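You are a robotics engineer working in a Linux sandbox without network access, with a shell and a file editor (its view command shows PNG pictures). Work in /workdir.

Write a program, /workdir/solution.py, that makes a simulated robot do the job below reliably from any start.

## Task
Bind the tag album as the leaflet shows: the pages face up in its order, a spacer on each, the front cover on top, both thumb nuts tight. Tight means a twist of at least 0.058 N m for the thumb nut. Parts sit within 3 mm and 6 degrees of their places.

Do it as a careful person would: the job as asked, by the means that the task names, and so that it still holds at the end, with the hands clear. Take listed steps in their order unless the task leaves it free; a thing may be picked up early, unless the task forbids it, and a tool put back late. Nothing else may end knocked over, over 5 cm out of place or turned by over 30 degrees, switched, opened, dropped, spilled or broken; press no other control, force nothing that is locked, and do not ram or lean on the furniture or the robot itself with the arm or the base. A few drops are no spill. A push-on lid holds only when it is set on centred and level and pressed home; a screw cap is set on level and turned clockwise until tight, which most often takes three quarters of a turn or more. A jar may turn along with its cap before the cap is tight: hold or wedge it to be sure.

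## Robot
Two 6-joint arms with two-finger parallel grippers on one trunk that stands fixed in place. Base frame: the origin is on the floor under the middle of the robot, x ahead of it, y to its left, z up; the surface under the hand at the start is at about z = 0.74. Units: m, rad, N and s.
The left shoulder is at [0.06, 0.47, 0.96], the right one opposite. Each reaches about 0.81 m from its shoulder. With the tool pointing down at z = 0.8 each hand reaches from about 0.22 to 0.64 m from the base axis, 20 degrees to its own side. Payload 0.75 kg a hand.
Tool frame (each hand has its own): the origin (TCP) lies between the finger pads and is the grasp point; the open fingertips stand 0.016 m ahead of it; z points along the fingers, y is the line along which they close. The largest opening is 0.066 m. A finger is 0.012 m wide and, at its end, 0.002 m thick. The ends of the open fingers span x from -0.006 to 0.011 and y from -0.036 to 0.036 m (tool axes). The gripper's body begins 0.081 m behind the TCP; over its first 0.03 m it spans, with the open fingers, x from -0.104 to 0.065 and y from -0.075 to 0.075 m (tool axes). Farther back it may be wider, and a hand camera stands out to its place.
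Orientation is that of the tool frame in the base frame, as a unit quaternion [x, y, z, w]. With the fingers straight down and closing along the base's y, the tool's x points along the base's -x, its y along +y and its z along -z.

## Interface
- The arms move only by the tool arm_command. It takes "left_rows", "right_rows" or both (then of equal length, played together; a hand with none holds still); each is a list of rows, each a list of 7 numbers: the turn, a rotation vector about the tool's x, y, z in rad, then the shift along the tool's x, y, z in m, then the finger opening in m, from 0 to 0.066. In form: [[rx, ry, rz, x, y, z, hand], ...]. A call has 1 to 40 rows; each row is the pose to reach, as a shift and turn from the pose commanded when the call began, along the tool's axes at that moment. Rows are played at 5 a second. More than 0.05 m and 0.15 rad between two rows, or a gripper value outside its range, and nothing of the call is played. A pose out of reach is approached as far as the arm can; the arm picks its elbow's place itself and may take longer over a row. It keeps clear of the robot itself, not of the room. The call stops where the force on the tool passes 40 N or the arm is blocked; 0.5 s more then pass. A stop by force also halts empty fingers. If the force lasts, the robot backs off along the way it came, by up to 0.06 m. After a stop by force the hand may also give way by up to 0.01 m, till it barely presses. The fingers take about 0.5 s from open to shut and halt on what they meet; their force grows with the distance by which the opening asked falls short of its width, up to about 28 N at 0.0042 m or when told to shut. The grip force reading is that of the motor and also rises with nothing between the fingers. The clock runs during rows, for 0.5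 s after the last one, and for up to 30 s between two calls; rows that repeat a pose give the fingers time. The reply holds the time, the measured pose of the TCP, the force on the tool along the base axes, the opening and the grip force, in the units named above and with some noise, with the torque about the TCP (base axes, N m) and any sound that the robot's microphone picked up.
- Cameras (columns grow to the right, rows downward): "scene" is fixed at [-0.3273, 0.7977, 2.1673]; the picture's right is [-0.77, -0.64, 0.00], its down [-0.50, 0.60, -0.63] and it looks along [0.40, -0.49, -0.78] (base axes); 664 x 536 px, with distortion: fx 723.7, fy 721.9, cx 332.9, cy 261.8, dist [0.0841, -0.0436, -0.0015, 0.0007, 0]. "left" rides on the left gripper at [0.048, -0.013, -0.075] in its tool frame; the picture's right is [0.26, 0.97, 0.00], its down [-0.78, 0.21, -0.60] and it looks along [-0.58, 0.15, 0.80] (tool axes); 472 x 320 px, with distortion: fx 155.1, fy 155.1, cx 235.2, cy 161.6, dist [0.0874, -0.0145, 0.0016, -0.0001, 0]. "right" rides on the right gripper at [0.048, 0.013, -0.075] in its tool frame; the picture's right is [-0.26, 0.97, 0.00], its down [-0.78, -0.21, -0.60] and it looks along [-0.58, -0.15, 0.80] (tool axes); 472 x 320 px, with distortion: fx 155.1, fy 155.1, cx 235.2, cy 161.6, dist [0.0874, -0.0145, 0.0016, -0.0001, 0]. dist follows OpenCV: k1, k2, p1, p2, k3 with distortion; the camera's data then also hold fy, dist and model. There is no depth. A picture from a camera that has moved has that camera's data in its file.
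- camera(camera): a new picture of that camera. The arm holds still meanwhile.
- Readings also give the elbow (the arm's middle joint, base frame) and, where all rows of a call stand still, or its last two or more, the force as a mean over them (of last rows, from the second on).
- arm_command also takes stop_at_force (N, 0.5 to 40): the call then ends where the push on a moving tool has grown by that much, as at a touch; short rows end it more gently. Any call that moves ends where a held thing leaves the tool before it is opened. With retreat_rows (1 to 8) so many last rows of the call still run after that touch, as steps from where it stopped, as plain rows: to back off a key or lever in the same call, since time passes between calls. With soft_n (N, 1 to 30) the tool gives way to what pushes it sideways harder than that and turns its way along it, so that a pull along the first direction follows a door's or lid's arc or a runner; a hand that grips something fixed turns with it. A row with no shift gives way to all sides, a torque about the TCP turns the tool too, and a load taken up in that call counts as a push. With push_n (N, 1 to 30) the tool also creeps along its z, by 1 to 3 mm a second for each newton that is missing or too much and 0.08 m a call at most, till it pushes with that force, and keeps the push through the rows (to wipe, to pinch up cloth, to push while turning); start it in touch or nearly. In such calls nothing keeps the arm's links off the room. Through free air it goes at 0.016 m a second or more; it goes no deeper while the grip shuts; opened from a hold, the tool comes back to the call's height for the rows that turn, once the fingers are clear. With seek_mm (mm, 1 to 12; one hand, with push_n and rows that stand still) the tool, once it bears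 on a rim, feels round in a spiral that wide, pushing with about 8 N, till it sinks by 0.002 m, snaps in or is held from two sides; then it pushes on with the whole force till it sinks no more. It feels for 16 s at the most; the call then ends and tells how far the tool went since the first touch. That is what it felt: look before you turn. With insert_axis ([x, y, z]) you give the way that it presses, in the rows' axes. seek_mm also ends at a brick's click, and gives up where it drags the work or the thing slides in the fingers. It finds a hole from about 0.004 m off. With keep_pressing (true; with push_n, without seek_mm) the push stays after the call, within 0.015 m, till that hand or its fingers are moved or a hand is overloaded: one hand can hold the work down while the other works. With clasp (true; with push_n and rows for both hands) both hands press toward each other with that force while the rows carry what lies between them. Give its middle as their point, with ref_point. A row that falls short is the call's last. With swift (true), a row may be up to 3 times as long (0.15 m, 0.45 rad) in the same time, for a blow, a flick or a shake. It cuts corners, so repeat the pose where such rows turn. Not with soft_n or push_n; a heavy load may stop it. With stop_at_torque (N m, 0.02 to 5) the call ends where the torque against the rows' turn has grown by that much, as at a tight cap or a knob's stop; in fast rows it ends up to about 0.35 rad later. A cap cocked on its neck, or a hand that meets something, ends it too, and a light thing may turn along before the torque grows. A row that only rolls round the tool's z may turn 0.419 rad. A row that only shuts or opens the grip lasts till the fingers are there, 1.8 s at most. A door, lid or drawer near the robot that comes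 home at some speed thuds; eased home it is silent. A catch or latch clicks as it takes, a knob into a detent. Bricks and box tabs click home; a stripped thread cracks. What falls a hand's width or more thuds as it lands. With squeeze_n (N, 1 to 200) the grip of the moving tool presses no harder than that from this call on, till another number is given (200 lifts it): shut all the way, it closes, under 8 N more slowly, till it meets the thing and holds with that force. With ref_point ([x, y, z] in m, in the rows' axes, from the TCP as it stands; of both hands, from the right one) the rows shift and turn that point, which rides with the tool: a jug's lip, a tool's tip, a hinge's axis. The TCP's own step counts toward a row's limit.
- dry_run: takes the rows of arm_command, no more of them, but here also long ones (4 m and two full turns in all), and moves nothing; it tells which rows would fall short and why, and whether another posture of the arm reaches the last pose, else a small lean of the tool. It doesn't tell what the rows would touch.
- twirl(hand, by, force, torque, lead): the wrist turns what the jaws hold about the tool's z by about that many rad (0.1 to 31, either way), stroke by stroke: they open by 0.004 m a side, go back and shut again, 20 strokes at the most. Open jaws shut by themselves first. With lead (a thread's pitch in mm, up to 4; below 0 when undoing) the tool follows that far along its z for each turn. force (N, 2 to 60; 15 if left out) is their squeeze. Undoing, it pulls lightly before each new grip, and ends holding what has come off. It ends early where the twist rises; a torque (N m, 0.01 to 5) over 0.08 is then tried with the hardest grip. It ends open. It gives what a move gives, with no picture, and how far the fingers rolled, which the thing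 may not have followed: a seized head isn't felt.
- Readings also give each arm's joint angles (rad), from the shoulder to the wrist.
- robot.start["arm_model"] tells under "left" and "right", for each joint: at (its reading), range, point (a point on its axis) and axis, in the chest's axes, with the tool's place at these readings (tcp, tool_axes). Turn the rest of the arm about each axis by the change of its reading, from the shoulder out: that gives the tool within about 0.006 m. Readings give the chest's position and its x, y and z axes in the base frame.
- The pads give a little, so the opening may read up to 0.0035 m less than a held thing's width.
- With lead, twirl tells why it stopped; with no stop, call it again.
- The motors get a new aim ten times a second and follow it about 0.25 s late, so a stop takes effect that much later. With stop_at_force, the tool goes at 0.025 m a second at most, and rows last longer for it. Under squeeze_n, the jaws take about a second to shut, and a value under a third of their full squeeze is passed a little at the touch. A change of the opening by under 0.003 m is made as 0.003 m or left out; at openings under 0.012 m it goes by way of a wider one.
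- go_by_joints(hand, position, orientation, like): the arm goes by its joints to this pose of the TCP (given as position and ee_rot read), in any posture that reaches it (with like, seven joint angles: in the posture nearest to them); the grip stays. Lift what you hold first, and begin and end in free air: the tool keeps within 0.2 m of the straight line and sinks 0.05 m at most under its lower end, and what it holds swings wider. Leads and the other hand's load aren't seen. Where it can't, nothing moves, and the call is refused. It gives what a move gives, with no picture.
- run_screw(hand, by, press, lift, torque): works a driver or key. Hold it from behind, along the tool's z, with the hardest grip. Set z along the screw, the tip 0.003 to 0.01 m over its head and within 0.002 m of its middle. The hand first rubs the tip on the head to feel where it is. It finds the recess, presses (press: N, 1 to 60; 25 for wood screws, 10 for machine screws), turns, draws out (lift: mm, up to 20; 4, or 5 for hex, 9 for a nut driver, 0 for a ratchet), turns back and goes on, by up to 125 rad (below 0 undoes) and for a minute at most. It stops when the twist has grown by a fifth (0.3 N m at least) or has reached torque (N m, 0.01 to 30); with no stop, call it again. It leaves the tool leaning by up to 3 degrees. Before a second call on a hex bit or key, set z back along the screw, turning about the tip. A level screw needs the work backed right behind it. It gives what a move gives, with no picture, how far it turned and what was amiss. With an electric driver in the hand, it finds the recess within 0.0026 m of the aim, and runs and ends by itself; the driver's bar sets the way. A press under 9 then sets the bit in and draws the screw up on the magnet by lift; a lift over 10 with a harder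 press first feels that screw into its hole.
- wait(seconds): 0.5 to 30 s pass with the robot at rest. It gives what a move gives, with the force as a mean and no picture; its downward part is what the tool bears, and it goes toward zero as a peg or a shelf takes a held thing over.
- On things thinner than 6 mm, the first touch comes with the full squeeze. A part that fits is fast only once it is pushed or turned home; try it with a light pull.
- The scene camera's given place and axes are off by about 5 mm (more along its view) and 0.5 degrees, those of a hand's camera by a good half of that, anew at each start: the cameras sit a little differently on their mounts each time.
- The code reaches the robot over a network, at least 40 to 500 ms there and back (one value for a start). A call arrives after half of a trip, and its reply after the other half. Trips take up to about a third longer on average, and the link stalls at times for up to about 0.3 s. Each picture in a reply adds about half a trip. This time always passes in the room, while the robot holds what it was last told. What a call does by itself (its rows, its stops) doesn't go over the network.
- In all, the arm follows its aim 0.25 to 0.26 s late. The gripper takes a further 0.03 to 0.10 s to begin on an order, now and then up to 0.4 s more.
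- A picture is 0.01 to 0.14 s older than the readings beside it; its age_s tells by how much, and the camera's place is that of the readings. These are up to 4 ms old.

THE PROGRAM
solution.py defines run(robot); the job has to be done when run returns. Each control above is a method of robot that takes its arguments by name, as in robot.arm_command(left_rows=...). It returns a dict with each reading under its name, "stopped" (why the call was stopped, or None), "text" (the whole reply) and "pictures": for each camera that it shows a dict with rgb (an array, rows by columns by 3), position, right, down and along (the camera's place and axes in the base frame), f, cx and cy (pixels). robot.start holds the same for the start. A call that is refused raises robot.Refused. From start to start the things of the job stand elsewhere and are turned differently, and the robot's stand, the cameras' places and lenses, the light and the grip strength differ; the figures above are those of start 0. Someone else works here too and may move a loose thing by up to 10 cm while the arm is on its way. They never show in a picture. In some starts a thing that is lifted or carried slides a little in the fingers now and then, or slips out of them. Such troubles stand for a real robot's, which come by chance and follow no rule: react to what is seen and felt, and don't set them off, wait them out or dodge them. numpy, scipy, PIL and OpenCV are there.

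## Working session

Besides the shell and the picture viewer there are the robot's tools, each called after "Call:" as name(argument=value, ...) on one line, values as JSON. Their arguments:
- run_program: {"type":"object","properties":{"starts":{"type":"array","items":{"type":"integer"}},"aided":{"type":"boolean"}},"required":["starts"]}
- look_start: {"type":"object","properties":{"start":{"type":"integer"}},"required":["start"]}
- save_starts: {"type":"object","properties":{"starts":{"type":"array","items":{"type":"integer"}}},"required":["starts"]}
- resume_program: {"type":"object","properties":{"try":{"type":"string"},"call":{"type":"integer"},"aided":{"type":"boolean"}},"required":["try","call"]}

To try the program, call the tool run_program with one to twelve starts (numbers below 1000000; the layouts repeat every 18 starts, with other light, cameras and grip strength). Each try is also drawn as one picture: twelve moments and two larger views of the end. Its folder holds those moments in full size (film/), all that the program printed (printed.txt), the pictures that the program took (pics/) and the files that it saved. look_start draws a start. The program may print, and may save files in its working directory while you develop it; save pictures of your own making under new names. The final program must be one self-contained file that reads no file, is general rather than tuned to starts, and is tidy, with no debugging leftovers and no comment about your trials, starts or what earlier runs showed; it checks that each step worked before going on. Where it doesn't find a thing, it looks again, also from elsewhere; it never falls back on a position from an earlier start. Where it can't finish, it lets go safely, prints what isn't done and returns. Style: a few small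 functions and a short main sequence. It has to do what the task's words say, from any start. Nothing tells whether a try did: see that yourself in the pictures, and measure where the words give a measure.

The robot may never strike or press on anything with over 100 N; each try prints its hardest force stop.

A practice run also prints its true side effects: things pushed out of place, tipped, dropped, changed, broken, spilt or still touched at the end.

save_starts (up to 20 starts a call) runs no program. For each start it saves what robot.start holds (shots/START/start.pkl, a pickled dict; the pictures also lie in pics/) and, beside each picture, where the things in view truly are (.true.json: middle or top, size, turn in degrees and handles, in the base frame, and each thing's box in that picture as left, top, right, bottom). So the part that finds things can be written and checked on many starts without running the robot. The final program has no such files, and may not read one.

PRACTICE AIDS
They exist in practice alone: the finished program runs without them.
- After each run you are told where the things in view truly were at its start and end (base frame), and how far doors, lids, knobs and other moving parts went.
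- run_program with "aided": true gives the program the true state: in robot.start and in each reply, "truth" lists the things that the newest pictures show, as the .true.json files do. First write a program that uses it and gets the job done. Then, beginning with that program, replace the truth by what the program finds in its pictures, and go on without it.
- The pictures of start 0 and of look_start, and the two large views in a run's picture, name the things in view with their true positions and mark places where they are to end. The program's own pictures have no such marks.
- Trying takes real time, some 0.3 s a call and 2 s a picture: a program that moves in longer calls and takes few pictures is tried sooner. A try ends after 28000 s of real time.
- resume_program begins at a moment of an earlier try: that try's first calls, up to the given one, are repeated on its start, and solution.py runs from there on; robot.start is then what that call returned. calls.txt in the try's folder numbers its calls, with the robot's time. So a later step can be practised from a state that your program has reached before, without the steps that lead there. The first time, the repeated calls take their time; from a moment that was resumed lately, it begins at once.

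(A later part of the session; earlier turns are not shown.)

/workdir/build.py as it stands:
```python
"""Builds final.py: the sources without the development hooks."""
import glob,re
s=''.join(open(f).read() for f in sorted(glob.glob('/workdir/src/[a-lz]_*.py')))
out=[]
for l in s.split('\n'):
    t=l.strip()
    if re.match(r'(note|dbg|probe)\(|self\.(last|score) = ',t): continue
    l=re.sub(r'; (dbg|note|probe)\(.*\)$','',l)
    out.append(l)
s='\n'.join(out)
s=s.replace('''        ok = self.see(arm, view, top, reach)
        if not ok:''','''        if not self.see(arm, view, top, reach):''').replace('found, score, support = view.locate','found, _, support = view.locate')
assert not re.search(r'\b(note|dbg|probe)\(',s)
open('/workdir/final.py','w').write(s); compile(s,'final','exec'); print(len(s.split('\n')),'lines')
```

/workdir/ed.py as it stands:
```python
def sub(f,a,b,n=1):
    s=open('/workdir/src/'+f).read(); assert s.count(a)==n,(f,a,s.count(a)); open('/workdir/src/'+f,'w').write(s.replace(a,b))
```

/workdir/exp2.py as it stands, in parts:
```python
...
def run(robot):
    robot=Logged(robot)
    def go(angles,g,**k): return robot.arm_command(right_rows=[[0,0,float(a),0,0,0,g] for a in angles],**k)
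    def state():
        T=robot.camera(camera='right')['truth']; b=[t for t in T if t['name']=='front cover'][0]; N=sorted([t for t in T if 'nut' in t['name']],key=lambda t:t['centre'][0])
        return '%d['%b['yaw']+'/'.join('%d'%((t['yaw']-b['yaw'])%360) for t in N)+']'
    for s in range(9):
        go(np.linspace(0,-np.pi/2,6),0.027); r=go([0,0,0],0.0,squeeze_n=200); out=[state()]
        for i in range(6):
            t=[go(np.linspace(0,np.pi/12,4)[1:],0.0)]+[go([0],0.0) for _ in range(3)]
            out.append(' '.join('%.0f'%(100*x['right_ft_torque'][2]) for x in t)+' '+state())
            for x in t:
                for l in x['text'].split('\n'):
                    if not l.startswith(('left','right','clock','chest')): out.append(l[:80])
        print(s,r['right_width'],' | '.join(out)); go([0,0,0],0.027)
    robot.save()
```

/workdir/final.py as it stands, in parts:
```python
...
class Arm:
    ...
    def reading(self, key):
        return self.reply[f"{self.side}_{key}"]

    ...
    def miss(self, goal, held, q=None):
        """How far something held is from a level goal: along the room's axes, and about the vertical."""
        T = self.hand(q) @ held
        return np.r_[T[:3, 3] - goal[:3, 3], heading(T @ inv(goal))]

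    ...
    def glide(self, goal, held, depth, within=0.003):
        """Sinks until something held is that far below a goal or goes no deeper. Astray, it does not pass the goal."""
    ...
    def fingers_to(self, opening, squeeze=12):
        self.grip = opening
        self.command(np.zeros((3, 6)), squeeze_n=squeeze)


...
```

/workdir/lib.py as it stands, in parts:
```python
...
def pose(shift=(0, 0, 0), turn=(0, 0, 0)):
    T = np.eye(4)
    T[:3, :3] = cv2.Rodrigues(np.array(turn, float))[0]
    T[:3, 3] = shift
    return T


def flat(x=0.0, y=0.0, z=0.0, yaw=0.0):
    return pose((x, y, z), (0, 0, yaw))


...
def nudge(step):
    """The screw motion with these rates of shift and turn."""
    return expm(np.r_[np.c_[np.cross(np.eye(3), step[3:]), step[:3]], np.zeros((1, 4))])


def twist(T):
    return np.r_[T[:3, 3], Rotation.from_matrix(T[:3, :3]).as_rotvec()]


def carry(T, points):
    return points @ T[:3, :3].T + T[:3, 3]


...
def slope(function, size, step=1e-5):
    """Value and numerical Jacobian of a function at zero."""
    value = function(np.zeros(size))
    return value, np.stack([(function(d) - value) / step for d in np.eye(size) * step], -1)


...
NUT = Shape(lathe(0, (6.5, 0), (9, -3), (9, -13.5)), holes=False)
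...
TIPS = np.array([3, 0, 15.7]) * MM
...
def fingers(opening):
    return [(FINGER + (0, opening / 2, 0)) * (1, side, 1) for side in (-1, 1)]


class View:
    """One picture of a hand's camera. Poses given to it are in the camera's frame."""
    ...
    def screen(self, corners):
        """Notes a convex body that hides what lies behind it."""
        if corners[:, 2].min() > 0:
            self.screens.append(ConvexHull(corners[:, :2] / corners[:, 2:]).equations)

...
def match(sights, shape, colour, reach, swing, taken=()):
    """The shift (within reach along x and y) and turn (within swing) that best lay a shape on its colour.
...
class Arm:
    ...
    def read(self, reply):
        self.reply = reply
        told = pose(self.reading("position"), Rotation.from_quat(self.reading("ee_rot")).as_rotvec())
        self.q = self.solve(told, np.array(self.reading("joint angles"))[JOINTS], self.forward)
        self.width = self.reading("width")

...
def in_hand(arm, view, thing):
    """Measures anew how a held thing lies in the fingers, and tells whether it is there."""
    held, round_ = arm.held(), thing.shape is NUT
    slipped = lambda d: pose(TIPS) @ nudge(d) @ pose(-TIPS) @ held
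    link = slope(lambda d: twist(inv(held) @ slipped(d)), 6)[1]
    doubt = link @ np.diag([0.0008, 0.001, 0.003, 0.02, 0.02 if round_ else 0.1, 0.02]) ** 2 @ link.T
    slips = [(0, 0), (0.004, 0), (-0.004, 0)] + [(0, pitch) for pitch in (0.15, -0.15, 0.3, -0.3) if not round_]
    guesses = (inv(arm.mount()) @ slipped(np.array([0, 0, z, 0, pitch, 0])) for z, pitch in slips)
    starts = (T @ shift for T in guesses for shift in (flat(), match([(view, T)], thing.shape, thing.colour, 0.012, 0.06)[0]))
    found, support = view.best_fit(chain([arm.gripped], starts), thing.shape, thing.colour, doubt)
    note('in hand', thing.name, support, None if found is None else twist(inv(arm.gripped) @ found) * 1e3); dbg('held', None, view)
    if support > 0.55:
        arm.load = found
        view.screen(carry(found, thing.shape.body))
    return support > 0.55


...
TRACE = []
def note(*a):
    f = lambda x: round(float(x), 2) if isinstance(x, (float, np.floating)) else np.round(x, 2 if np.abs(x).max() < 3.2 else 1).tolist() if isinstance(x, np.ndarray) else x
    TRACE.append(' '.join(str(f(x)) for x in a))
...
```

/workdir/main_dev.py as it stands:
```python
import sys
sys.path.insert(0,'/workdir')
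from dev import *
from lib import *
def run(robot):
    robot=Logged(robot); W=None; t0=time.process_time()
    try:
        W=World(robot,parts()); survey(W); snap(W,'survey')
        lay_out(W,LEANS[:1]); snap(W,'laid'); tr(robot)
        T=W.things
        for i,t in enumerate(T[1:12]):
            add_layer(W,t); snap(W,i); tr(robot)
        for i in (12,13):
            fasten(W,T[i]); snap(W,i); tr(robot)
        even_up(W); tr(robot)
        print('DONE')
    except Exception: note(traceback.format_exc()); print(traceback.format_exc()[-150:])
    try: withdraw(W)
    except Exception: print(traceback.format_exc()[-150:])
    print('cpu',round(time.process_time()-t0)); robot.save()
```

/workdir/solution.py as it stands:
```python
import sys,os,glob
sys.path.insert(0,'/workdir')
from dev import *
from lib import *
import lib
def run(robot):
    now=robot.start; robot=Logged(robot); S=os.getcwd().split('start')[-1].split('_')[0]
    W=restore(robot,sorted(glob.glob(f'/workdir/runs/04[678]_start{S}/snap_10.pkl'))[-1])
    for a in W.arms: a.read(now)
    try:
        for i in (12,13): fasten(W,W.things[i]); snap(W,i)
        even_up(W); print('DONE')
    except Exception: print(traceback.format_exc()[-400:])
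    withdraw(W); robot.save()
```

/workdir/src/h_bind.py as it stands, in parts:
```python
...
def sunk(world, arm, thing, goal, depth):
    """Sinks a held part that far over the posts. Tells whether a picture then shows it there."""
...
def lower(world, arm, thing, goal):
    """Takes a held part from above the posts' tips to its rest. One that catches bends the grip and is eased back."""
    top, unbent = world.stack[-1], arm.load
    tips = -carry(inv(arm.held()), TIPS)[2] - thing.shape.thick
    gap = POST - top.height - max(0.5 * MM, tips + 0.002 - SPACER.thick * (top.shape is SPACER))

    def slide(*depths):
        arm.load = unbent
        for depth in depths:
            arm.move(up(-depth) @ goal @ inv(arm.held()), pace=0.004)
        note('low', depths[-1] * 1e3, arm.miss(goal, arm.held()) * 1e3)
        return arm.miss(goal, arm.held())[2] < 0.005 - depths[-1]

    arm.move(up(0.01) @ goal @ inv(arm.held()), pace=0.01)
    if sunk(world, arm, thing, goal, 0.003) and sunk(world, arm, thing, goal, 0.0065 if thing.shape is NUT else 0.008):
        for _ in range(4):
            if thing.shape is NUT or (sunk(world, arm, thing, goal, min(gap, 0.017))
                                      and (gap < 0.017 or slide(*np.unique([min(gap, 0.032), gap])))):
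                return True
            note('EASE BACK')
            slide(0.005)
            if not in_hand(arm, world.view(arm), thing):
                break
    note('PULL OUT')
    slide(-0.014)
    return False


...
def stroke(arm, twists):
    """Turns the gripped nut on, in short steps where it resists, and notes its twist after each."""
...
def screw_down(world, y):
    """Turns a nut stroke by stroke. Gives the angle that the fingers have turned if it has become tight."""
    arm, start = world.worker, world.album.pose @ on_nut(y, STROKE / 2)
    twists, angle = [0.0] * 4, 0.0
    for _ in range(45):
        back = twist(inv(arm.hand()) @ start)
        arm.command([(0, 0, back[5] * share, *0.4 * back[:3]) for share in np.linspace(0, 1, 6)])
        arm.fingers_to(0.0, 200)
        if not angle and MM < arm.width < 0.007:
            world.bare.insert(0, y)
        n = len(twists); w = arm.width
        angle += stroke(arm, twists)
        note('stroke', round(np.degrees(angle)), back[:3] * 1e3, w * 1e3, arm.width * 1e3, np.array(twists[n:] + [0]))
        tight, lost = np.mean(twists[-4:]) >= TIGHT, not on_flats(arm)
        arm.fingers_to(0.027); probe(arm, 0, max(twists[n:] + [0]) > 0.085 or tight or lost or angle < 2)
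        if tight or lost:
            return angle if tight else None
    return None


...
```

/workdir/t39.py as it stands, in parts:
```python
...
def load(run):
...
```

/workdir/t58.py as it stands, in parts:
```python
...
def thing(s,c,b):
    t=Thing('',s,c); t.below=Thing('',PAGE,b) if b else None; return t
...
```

```bash
cd /workdir; cat > t69.py <<'E'
"""held nuts: estimated depth against the true one; collects the pictures"""
import glob,pickle,re,sys,numpy as np
out=[]
for d in sorted(sum((glob.glob(f'runs/{r}*/') for r in sys.argv[1:]),[])):
    try: L=pickle.load(open(d+'log.pkl','rb')); F=pickle.load(open(d+'fits.pkl','rb')); tr=open(d+'trace.txt').read().split('\n')
    except Exception: continue
    cams=[(i,list(r['pictures'].values())[0],r.get('truth')) for i,(n,k,r) in enumerate(L) if n=='camera']
    key={p['rgb'][::16,::16].tobytes():(i,p,T) for i,p,T in cams}
    line=''
    for tag,rgb,last,n in F:
        if tag!='held' or 'thumb nut' not in tr[n-1]: continue
        i,p,T=key[np.asarray(rgb)[::16,::16].tobytes()]
        a=[r for nn,k,r in L[:i] if nn!='camera'][-1]; tcp=np.array(a['right_position'])
        nuts=sorted([t for t in T or [] if 'nut' in t['name']],key=lambda t:np.linalg.norm(np.array(t['centre'])-tcp))
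        if not nuts or 'None' in tr[n-1]: continue
        e=eval(tr[n-1][tr[n-1].index('['):]); z=nuts[0]['centre'][2]
        line+=' [%.1f %.1f|%.1f]'%(e[0],e[2],1e3*(z-tcp[2]))
        if tr[n].startswith('depth'):
            line+=' d%.1f/%.0f'%(eval(tr[n][tr[n].index('['):tr[n].index(']')+1])[2],1e3*z)
            if tr[n].startswith('depth 6.5'): print(d[5:17],line); line=''
E
python3 t69.py 047 048 053 054 055 2>&1 | cut -c1-210 | tail -60
```

```text
047_start219  [0.2 -1.6|-8.6] [-0.1 -1.2|-8.5] [-0.9 1.4|-7.9] [-0.2 -0.7|-8.6] [-0.4 -0.5|-9.0] d-3.9/797 [-0.4 -0.3|-8.4] d-6.3/795
047_start219  [0.3 -1.3|-12.2] [0.5 -3.0|-11.5] [-0.5 0.3|-11.8] d-0.8/800 [-0.7 1.1|-11.4] d-5.4/795
047_start220  [-0.3 -0.5|-12.0] [-0.1 -0.9|-13.0] [-0.2 -1.2|-12.7] d-4.7/798 [-0.2 -0.9|-12.7] d-7.4/795
047_start220  [0.3 0.1|-10.6] [0.9 -1.8|-11.4] [0.0 0.5|-11.1] d-3.2/797 [0.2 0.5|-10.4] d-5.9/795
047_start227  [-0.4 -0.5|-11.1] [-0.3 -0.8|-10.0] [-0.5 -0.6|-10.0] d-7.1/795 [-0.4 -0.7|-10.0] d-7.1/795
047_start227  [0.4 -1.8|-11.4] [0.4 -1.8|-11.0] [0.0 -0.4|-10.9] d-5.2/796 [-0.1 -0.0|-10.6] d-6.1/795
047_start229  [0.1 -0.6|-10.6] [0.2 -0.9|-9.6] [-0.5 0.3|-9.6] d-2.3/801 [-0.1 -0.0|-9.1] d-9.0/795
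047_start229  [-0.2 -2.0|-11.2] [0.0 -2.9|-10.3] [-0.5 -2.1|-11.0] d-2.7/800 [-0.7 -1.4|-10.2] d-7.8/795
047_start230  [1.1 -0.1|-13.3] [1.6 -1.2|-12.8] [0.6 -2.4|-10.1] [0.4 -0.6|-9.9] [-0.5 0.4|-9.8] d-2.2/798 [-0.5 0.4|-8.9] d-6.1/795
047_start230  [0.2 -0.9|-13.5] [0.0 -0.4|-12.7] [-0.5 0.5|-12.5] d-3.6/797 [-0.5 0.7|-12.1] d-5.8/795
047_start240  [0.0 -2.8|-10.7] [-0.3 -2.0|-10.4] [-0.5 -1.5|-9.8] d-3.5/799 [-0.3 -1.6|-10.0] d-7.4/795
047_start240  [-1.0 -2.1|-8.4] [-1.4 -0.9|-8.7] [0.9 -2.6|-10.5] [0.6 -2.1|-10.7] [0.2 -1.3|-10.6] d-3.5/798 [0.2 -1.1|-10.7] d-6.4/795
047_start312  [0.3 -0.6|-9.5] [0.4 -1.2|-9.1] [-0.1 -0.4|-9.6] d-2.8/800 [0.3 -1.4|-9.3] d-8.1/796
047_start312  [0.2 -1.8|-12.0] [-0.3 -0.9|-12.1] [1.4 -5.5|-8.1] [1.5 -6.0|-8.1] [1.2 -5.6|-7.9] d-5.6/801 [0.9 -4.7|-8.7] d-7.0/798
047_start330  [0.2 -0.2|-9.6] [2.5 -6.2|-8.9] [0.8 -2.8|-9.4] d-0.7/803 [1.5 -4.5|-8.8] d-10.9/795
047_start330  [0.0 -0.9|-9.2] [-0.1 -0.4|-9.7] [0.3 -1.2|-11.7] [0.3 -1.8|-11.5] [0.3 -1.5|-11.3] [0.1 -1.4|-11.1] d-4.7/798 [0.1 -1.1|-11.3] d-7.2/795
047_start348  [0.1 -1.9|-11.2] [0.3 -2.2|-10.3] [0.4 -3.2|-10.8] d-5.2/800 [0.2 -2.6|-10.7] d-8.9/796
047_start348  [0.8 -0.0|-8.0] [0.4 1.1|-7.8] [0.4 -2.2|-10.8] [0.3 -2.3|-10.7] [0.4 -3.0|-10.8] d-3.9/800 [0.4 -3.0|-10.8] d-6.9/797
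048_start225  [0.2 -2.9|-10.4] [0.3 -3.3|-9.8] [-0.0 -2.6|-9.1] d-2.7/801 [0.4 -3.4|-8.7] d-10.0/795
048_start225  [-0.1 -0.7|-11.9] [-1.2 1.8|-10.7] [1.0 -3.9|-10.8] d-10.0/795 [0.8 -3.6|-10.8] d-9.7/795
048_start229  [-0.4 -0.6|-8.5] [-0.4 -0.8|-8.1] [-0.4 -1.2|-7.8] d-3.6/800 [-0.4 -1.0|-8.0] d-8.1/795
048_start229  [0.8 -0.7|-10.9] [1.8 -3.5|-10.6] [1.2 -2.3|-10.8] d-3.1/800 [0.7 -0.9|-11.0] d-5.6/796
048_start301  [-0.1 -0.1|-9.3] [0.3 -0.8|-8.9] [0.0 -0.7|-8.2] d-3.6/799 [0.1 -1.0|-8.3] d-7.8/795
048_start301  [0.2 0.4|-10.3] [0.7 -0.9|-10.1] [0.3 -0.6|-9.8] [0.5 -0.7|-9.3] d-3.7/798 [0.5 -0.5|-8.8] d-7.0/795
048_start302  [0.2 -0.5|-10.4] [0.5 -1.0|-9.8] [0.2 -0.9|-9.8] d-4.1/798 [-0.1 -0.1|-9.0] d-7.0/795
048_start302  [-0.2 -1.2|-12.8] [0.3 -1.9|-12.9] [2.2 -5.8|-12.5] [0.8 -2.6|-12.1] [0.2 -1.2|-11.7] d-5.5/796 [0.3 -1.1|-11.3] d-6.8/795
048_start303  [0.1 -0.7|-12.6] [0.1 -0.4|-13.4] [0.4 -1.1|-11.5] [3.2 -5.2|-11.0] [0.6 -0.6|-11.0] d1.1/803 [0.5 -0.1|-11.6] [0.8 -0.8|-11.0] d-6.7/795 [1.1 -1.3|-11.0] d-7.3/795
048_start303  [0.0 -0.6|-9.3] [0.3 -1.4|-10.2] [0.1 -1.1|-10.8] [0.1 -1.6|-10.3] d-2.5/800 [-0.0 -1.3|-9.7] d-2.9/800
048_start303  [-0.0 -1.0|-9.7] [-0.3 -0.7|-9.7] d-2.4/800 [-0.1 -1.3|-9.6] d-3.0/800
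048_start303  [-0.0 -0.9|-9.5] [-0.0 -1.3|-9.6] d-3.1/800 [-0.2 -0.8|-9.0] d-3.2/800
048_start303  [-0.1 -0.5|-9.7] [-0.1 -0.9|-9.7] d-4.4/798 [-0.3 -1.6|-9.6] d-8.2/795
048_start304  [0.2 0.1|-12.7] [0.3 -0.2|-12.3] [2.7 -4.7|-15.5] [1.0 -0.1|-16.2] [0.3 0.8|-15.5] d-2.1/798 [0.3 0.9|-16.5] d-5.1/794
048_start304  [0.4 -0.6|-14.1] [0.3 -0.5|-15.6] [0.1 -0.3|-11.6] [-0.1 -0.4|-13.1] [-0.3 -0.0|-12.3] d-5.0/797 [-0.4 0.3|-12.4] d-6.6/795
048_start305  [0.0 -1.8|-9.7] [-0.1 -1.6|-9.8] [-0.2 -1.5|-9.9] d-4.2/799 [0.2 -2.5|-9.4] d-9.5/795
048_start305  [0.2 -1.2|-11.3] [0.5 -2.7|-10.4] [0.1 -1.6|-10.8] d-2.3/800 [0.4 -1.6|-10.1] d-8.0/795
048_start306  [0.9 -3.1|-12.8] [1.3 -3.8|-16.1] [0.2 -1.7|-15.4] d-0.8/802 [0.5 -2.6|-15.8] d-8.3/795
048_start306  [0.6 -0.1|-14.4] [0.7 -0.3|-16.1] [0.8 -1.8|-13.5] [0.7 -2.2|-15.5] [0.5 -1.1|-15.2] [0.4 -0.9|-15.1] d-7.1/795 [0.4 -0.8|-15.1] d-6.9/795
048_start307  [0.2 -1.4|-10.6] [0.4 -1.6|-11.2] [1.1 -2.4|-13.3] [0.7 -0.8|-13.7] [0.9 -2.2|-13.8] d-6.4/796 [1.0 -2.5|-13.4] d-8.2/795
048_start307  [0.2 -0.4|-12.1] [0.2 -1.8|-13.7] [0.8 -3.5|-13.6] [0.3 -2.6|-14.0] d-2.9/799 [0.5 -2.8|-13.8] d-7.4/795
048_start309  [-0.3 -3.1|-8.8] [-0.8 -1.1|-8.5] [-1.3 -0.6|-8.4] d-6.0/796 [-1.3 -0.5|-8.4] d-6.9/795
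048_start309  [0.5 -2.3|-12.5] [-0.1 -0.6|-11.7] [-0.8 0.5|-11.3] d-2.7/798 [-0.8 0.7|-11.1] d-5.6/795
048_start330  [1.1 -3.5|-12.6] [1.8 -3.8|-11.5] [-0.2 0.3|-12.3] d-0.5/800 [1.8 -4.0|-11.6] [-0.2 0.1|-12.1] d-1.0/800 [-0.0 -0.5|-11.2] d-7.5/795
048_start330  [0.1 -0.7|-11.1] [1.4 -4.7|-10.3] [0.9 -4.0|-10.0] d-2.8/803 [0.5 -3.0|-10.6] d-9.2/795
053_start117  [-0.3 0.1|-11.5] [0.6 -2.8|-11.7] [0.2 -1.9|-11.6] d-3.2/800 [0.8 -3.6|-11.1] d-10.5/795
053_start117  [-0.1 -0.5|-12.7] [0.6 -3.0|-12.4] [2.6 -7.7|-12.1] d-8.9/800 [2.3 -6.9|-12.1] d-8.1/800
054_start301  [0.1 0.2|-11.2] [0.9 -2.0|-11.0] [0.6 -1.6|-11.0] d-3.1/800 [0.4 -0.9|-10.8] d-6.7/796
054_start301  [0.2 -0.3|-11.5] [0.6 -1.6|-10.9] [0.5 -1.4|-11.6] [0.5 -1.3|-11.7] d-4.3/797 [0.6 -1.5|-10.8] d-7.3/795
055_start348  [0.8 -2.5|-11.0] [0.4 -1.9|-10.9] [1.0 -3.7|-10.4] d-6.7/799 [0.2 -1.8|-10.4] d-4.7/799
055_start348  [0.6 -1.4|-9.1] [0.4 -1.0|-9.2] [0.5 -2.1|-8.8] [0.2 -1.6|-8.2] [0.3 -1.9|-8.3] d-8.0/795 [0.1 -1.5|-8.3] d-7.6/795
```

```bash
cd /workdir; python3 - <<'E'
import glob,numpy as np
for f in sorted(glob.glob('runs/04[4-8]*/trace.txt')):
    k=0; s=''
    for l in open(f).read().split('\n'):
        if l.startswith('take'): k=0; last=np.zeros(6)
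        if l.startswith(('depth','low')): k=99
        if l.startswith('in hand') and 'None' not in l and 'nut' not in l and k<90:
            e=np.array(eval(l[l.index('['):])); d=e-last; last=e; k+=1
            if abs(d[0])>1.8 or abs(d[2])>2.5 or abs(d[4])>90: s+=' %s#%d(%.1f %.1f %.1f p%.0f)'%(l[8:l.index('[')].split()[-2][:3],k,d[0],d[1],d[2],d[4])
    if s: print(f[5:17],s[:260])
E
```

```text
046_start117  spa#3(-0.6 0.3 1.8 p-98) spa#3(-0.3 -0.3 0.9 p-149)
046_start216  spa#4(-0.5 0.2 1.2 p-174) spa#4(-0.6 -0.3 0.8 p-158)
046_start217  spa#3(0.4 0.6 -0.3 p94) pag#2(-1.6 1.2 -6.2 p-21) spa#1(0.1 -0.0 -2.8 p11)
046_start218  spa#2(-0.4 -0.2 0.4 p-126) spa#3(-1.2 0.1 4.6 p-245)
046_start221  spa#3(-0.9 -0.3 3.1 p-79)
046_start223  spa#3(-1.4 -0.1 3.2 p-283) spa#2(-1.3 0.1 3.6 p17)
046_start224  spa#3(-0.6 0.4 1.8 p-182)
046_start231  spa#3(-0.8 -0.2 1.9 p-134)
046_start232  spa#3(-0.7 -0.5 2.6 p-139)
046_start233  spa#3(-0.6 -0.6 1.9 p-152)
046_start240  spa#3(-0.7 -0.3 2.7 p-194) spa#3(-0.7 -0.4 1.7 p-234)
047_start219  pag#3(0.5 0.1 2.6 p109) spa#3(-0.8 0.5 2.1 p-117) spa#2(-0.7 -0.5 1.8 p-110) spa#3(-0.2 1.3 1.3 p-128) spa#2(-0.5 -0.7 1.6 p-96)
047_start225  spa#3(-0.7 0.8 -0.4 p-346) spa#3(-0.4 0.1 0.6 p-148) cov#2(2.3 -2.6 -7.4 p24)
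047_start227  spa#3(-0.5 0.1 0.9 p-176)
047_start229  spa#3(-0.7 1.1 1.6 p-244) spa#3(-0.6 -0.0 2.2 p-196) spa#3(-1.3 -0.3 3.2 p-242)
047_start240  spa#3(-1.1 0.5 3.0 p-106) spa#2(-0.1 0.0 0.2 p-113)
047_start312  spa#3(-0.5 0.1 0.6 p-168) spa#3(0.0 0.0 -0.7 p-105)
047_start330  cov#1(0.4 0.6 -3.6 p6) cov#2(-1.2 -2.2 4.1 p-0) cov#1(-5.4 -6.3 12.1 p-53) spa#2(0.3 0.0 0.7 p95) spa#3(-0.3 0.2 0.6 p-96)
048_start225  spa#3(-0.5 0.9 0.7 p-270) pag#2(0.9 -0.1 1.8 p117) spa#3(-0.5 0.6 1.4 p-107) spa#2(-0.4 -0.4 0.7 p-107)
048_start229  spa#2(-1.0 -0.5 2.3 p-237) spa#3(0.6 0.7 -1.6 p206) spa#5(-0.9 -0.3 2.2 p-128)
048_start301  pag#3(0.2 0.0 2.8 p108)
048_start302  pag#1(-5.8 4.5 4.9 p243) spa#2(0.1 0.0 -3.0 p-12) spa#3(-0.5 0.1 2.9 p-150) spa#3(-0.6 0.4 1.8 p-230) spa#2(-0.9 -0.2 2.7 p-9) spa#3(0.7 0.3 -3.1 p-8)
048_start303  spa#2(-0.2 -0.2 -0.1 p-104) spa#2(-0.5 -0.2 -0.2 p-99)
048_start304  pag#1(2.7 -0.8 7.6 p125) spa#3(-0.7 -0.3 3.1 p-238)
048_start305  pag#3(0.4 0.1 2.9 p116)
048_start306  spa#3(-1.1 0.5 2.6 p-218) cov#1(-7.3 -9.0 12.9 p354)
048_start307  spa#3(0.5 1.2 0.1 p96)
048_start308  spa#3(-0.9 0.3 2.3 p-105) spa#2(-0.2 0.3 -2.9 p-12)
048_start309  pag#3(0.3 -0.1 3.0 p118) spa#3(-1.2 -0.2 4.6 p-162)
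048_start330  spa#2(-1.4 -0.4 3.0 p-356) spa#3(1.5 0.2 -3.6 p353) spa#1(-0.1 -0.8 -2.5 p250) spa#2(0.9 0.0 2.8 p-208)
```

```bash
cd /workdir; cat > t70.py <<'E'
"""held nuts: depth error of the logged and of the present in_hand"""
import glob,pickle,re,sys,os,numpy as np
import lib; from lib import *
if not os.path.exists('nuts.pkl'):
  out=[]
  for d in sorted(sum((glob.glob(f'runs/{r}*/') for r in ('046','047','048','053','054','055')),[])):
    try: L=pickle.load(open(d+'log.pkl','rb')); F=pickle.load(open(d+'fits.pkl','rb')); tr=open(d+'trace.txt').read().split('\n'); S=pickle.load(open(sorted(glob.glob(d+'snap_1[02].pkl'))[-1],'rb'))['arms'][1]
    except Exception: continue
    key={list(r['pictures'].values())[0]['rgb'][::16,::16].tobytes():(i,list(r['pictures'].values())[0],r.get('truth')) for i,(n,k,r) in enumerate(L) if n=='camera'}
    mount=pose(S['errors'][15:18])@S['lens']@pose(turn=S['errors'][18:21])
    for tag,rgb,last,n in F:
        if tag!='held' or 'thumb nut' not in tr[n-1] or 'None' in tr[n-1] or not tr[n].startswith('depth'): continue
        if float(tr[n-1].split()[4])<=0.85: continue
        i,p,T=key[np.asarray(rgb)[::16,::16].tobytes()]
        a=[r for nn,k,r in L[:i] if nn!='camera'][-1]; tcp=np.array(a['right_position'])
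        nuts=sorted([t for t in T or [] if 'nut' in t['name']],key=lambda t:np.linalg.norm(np.array(t['centre'])-tcp))
        if not nuts: continue
        e=np.array(eval(tr[n-1][tr[n-1].index('['):]))*1e-3
        out.append(dict(run=d[5:17],shot=p,mount=mount,gripped=last[5]@inv(nudge(e)),e=e,miss=eval(tr[n][tr[n].index('['):tr[n].index(']')+1])[2],z=1e3*nuts[0]['centre'][2],width=a['right_width']))
  pickle.dump(out,open('nuts.pkl','wb'))
C=pickle.load(open('nuts.pkl','rb')); R=[]
class A:
    def mount(s): return s.m
    def held(s): return s.m@s.load
class Th: name='nut'; shape=NUT; colour='nut'
for c in C:
    a=A(); a.m=c['mount']; a.gripped=c['gripped']; a.load=c['gripped']@nudge(c['e'])
    v=View(c['shot'])
    for finger in fingers(c['width']): v.screen(carry(inv(a.m), np.r_[finger[:4], finger[:4] + 2.2 * (finger[4:] - finger[:4])]))
    ok=in_hand(a,v,Th); e=twist(inv(a.gripped)@a.load)*1e3; sup=float(lib.TRACE[-1].split()[3])
    true=c['z']-802
    R.append((c['miss']-true,c['miss']-c['e'][2]*1e3+e[2]-true,c['miss']-c['e'][2]*1e3-true,e[0],sup))
R=np.array(R); print(len(R))
for n,x in zip(('logged','now','gripped','x','support'),R.T): print(n,np.round([x.mean(),x.std(),*np.percentile(x,(0,5,95,100))],2))
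E
python3 t70.py 2>&1 | tail
```

```text
131
logged [-0.72  1.76 -6.9  -3.83  1.7   3.2 ]
now [-0.77  1.81 -6.08 -4.43  1.6   3.2 ]
gripped [ 0.84  0.94 -1.98 -0.44  2.    5.3 ]
x [ 0.23  0.75 -1.3  -0.67  1.58  2.84]
support [0.93 0.05 0.8  0.88 1.   1.  ]
```

```bash
cd /workdir; python3 - <<'E'
from ed import sub
sub('g_grasp.py','''    held, round_ = arm.held(), thing.shape is NUT
    slipped = lambda d: pose(TIPS) @ nudge(d) @ pose(-TIPS) @ held
    link = slope(lambda d: twist(inv(held) @ slipped(d)), 6)[1]
    doubt = link @ np.diag([0.0008, 0.001, 0.003, 0.02, 0.02 if round_ else 0.1, 0.02]) ** 2 @ link.T
    slips = [(0, 0), (0.004, 0), (-0.004, 0)] + [(0, pitch) for pitch in (0.15, -0.15, 0.3, -0.3) if not round_]
    guesses = (inv(arm.mount()) @ slipped(np.array([0, 0, z, 0, pitch, 0])) for z, pitch in slips)
    starts = (T @ shift for T in guesses for shift in (flat(), match([(view, T)], thing.shape, thing.colour, 0.012, 0.06)[0]))
''','''    small = thing.shape is NUT  # its size tells little of its distance, so it is taken to slide along the fingers only
    held = arm.mount() @ (arm.gripped if small else arm.load)
    slipped = lambda d: pose(TIPS) @ nudge(d) @ pose(-TIPS) @ held
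    link = slope(lambda d: twist(inv(held) @ slipped(d)), 6)[1]
    doubt = link @ np.diag([0.0003 if small else 0.0008, 0.001, 0.003, 0.02, 0.02 if small else 0.1, 0.02]) ** 2 @ link.T
    slips = [(0, 0), (0.004, 0), (-0.004, 0)] + [(0, pitch) for pitch in (0.15, -0.15, 0.3, -0.3) if not small]
    starts = (inv(arm.mount()) @ slipped(np.array([0, 0, z, 0, pitch, 0])) for z, pitch in slips)
    if not small:
        starts = (T @ shift for T in starts for shift in (flat(), match([(view, T)], thing.shape, thing.colour, 0.012, 0.06)[0]))
''')
E
sh mk.sh; python3 t70.py 2>&1 | tail -6; sed -i 's/0.0003 if small/0.00015 if small/' lib.py; python3 t70.py 2>&1 | tail -6; sh mk.sh
```

```text
131
logged [-0.72  1.76 -6.9  -3.83  1.7   3.2 ]
now [-0.2   1.22 -3.37 -2.07  1.73  3.34]
gripped [ 0.84  0.94 -1.98 -0.44  2.    5.3 ]
x [-0.01  0.16 -0.93 -0.19  0.16  0.27]
support [0.89 0.09 0.59 0.73 1.   1.  ]
131
logged [-0.72  1.76 -6.9  -3.83  1.7   3.2 ]
now [-0.05  1.52 -3.33 -2.18  1.86  7.22]
gripped [ 0.84  0.94 -1.98 -0.44  2.    5.3 ]
x [-0.01  0.11 -0.92 -0.06  0.05  0.14]
support [0.89 0.09 0.62 0.72 1.   1.  ]
```

```bash
cd /workdir; python3 - <<'E'
from ed import sub
sub('g_grasp.py','0.0003 if small','0.0004 if small')
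sub('h_bind.py','''    if sunk(world, arm, thing, goal, 0.003) and sunk(world, arm, thing, goal, 0.0065 if thing.shape is NUT else 0.008):
        for _ in range(4):
            if thing.shape is NUT or (sunk(world, arm, thing, goal, min(gap, 0.017))
                                      and (gap < 0.017 or slide(*np.unique([min(gap, 0.032), gap])))):
                return True
''','''    if sunk(world, arm, thing, goal, 0.003) and sunk(world, arm, thing, goal, 0.0065 if thing.shape is NUT else 0.008):
        if thing.shape is NUT:
            arm.glide(goal, arm.held(), 0.011)
            note('home', arm.miss(goal, arm.held()) * 1e3)
            return True
        for _ in range(4):
            if sunk(world, arm, thing, goal, min(gap, 0.017)) and (gap < 0.017 or slide(*np.unique([min(gap, 0.032), gap]))):
                return True
''')
sub('h_bind.py','arm.fingers_to(0.0, 200)','arm.fingers_to(0.0, 25)')
sub('h_bind.py','''        n = len(twists); w = arm.width
        angle += stroke(arm, twists)
        note('stroke', round(np.degrees(angle)), back[:3] * 1e3, w * 1e3, arm.width * 1e3, np.array(twists[n:] + [0]))
''','''        note('grip', n := len(twists), w := arm.width, arm.reading('grasp_force'))
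        angle += stroke(arm, twists)
        note('stroke', round(np.degrees(angle)), back[:3] * 1e3, w * 1e3, arm.width * 1e3, np.array(twists[n:] + [0]))
''')
E
sh mk.sh; python3 t70.py 2>&1 | tail -5; python3 build.py; grep -n "def screw_down" -A32 final.py; python3 - <<'E'
import pickle,collections
for r in ('054_start301','055_start348'):
    L=pickle.load(open(f'/workdir/runs/{r}/log.pkl','rb'))
    print(r,collections.Counter(l for n,k,x in L for l in str(x.get('text','')).split('\n') if 'sound' in l.lower() or 'heard' in l.lower()).most_common(5))
print(L[-3][2]['text'][:900])
E
```

```text
logged [-0.72  1.76 -6.9  -3.83  1.7   3.2 ]
now [-0.21  1.21 -3.93 -2.02  1.6   3.25]
gripped [ 0.84  0.94 -1.98 -0.44  2.    5.3 ]
x [ 0.    0.22 -0.93 -0.3   0.3   0.54]
support [0.9  0.08 0.65 0.76 1.   1.  ]
1236 lines
1155:def screw_down(world, y):
1156-    """Turns a nut stroke by stroke. Gives the angle that the fingers have turned if it has become tight."""
1157-    arm, start = world.worker, world.album.pose @ on_nut(y, STROKE / 2)
1158-    twists, angle = [0.0] * 4, 0.0
1159-    for _ in range(45):
1160-        back = twist(inv(arm.hand()) @ start)
1161-        arm.command([(0, 0, back[5] * share, *0.4 * back[:3]) for share in np.linspace(0, 1, 6)])
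1162-        arm.fingers_to(0.0, 25)
1163-        if not angle and MM < arm.width < 0.007:
1164-            world.bare.insert(0, y)
1165-        angle += stroke(arm, twists)
1166-        tight, lost = np.mean(twists[-4:]) >= TIGHT, not on_flats(arm)
1167-        arm.fingers_to(0.027)
1168-        if tight or lost:
1169-            return angle if tight else None
1170-    return None
1171-
1172-
1173-def tighten(world, y):
1174-    """One hand keeps the album from turning while the other screws down the nut on a post."""
1175-    album, helper, worker, angle = world.album, world.helper, world.worker, None
1176-    if not inspect(world, worker):
1177-        find(world, album)
1178-    lay_out(world)
1179-    if fence(world, helper):
1180-        worker.grip = 0.027
1181-        if close_in(world, worker, album, on_nut(y, -STROKE / 2), (0.06, 0.022)):
1182-            worker.relax()
1183-            angle = screw_down(world, y)
1184-        rise(worker, 0.86)
1185-        for shift in ((0.002, -0.012, 0.004), (0.02, 0, 0.02)):
1186-            helper.move(pose(carry(flat(yaw=heading(album.pose)), np.array(shift))) @ helper.hand())
1187-    park(helper)
054_start301 []
055_start348 []
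clock: 2256.0
left_position: [0.3597, 0.3352, 0.9354]
left_ee_rot: [0.004, 1.0, -0.005, 0.004]
left_wrist_force: [-5.6, 2.7, -0.5]
left_mean force: [-5.97, 3.04, -0.78]
left_ft_torque: [-0.02, 0.07, 0.02]
left_width: 0.0659
left_grasp_force: 0.0
left_joint angles: [0.419, -0.019, 0.0, 2.023, 0.005, 1.126, 0.408]
left_elbow: [0.109, 0.4481, 1.2609]
right_position: [0.3709, -0.0649, 0.8632]
right_ee_rot: [0.043, 0.999, -0.018, -0.003]
right_wrist_force: [-2.2, -3.9, 0.2]
right_mean force: [-2.07, -2.74, -0.76]
right_ft_torque: [0.1, -0.1, 0.01]
right_width: 0.0659
right_grasp_force: 0.0
right_joint angles: [0.922, 0.67, 0.0, 1.225, -0.016, 1.279, 1.011]
right_elbow: [0.201, -0.2841, 1.1581]
right joints allow a turn about the tool's z of: [1.92, -4.014]
chest position: [-0.0001, 0.0002, 0.9601]
chest axes: [[1.0, 0.0, 0.0], [0.0, 1.0, 0.0], [0.0, 0.0, 1.0]]
```

```bash
cd /workdir; cp main_dev.py solution.py
```

```text
(no output)
```

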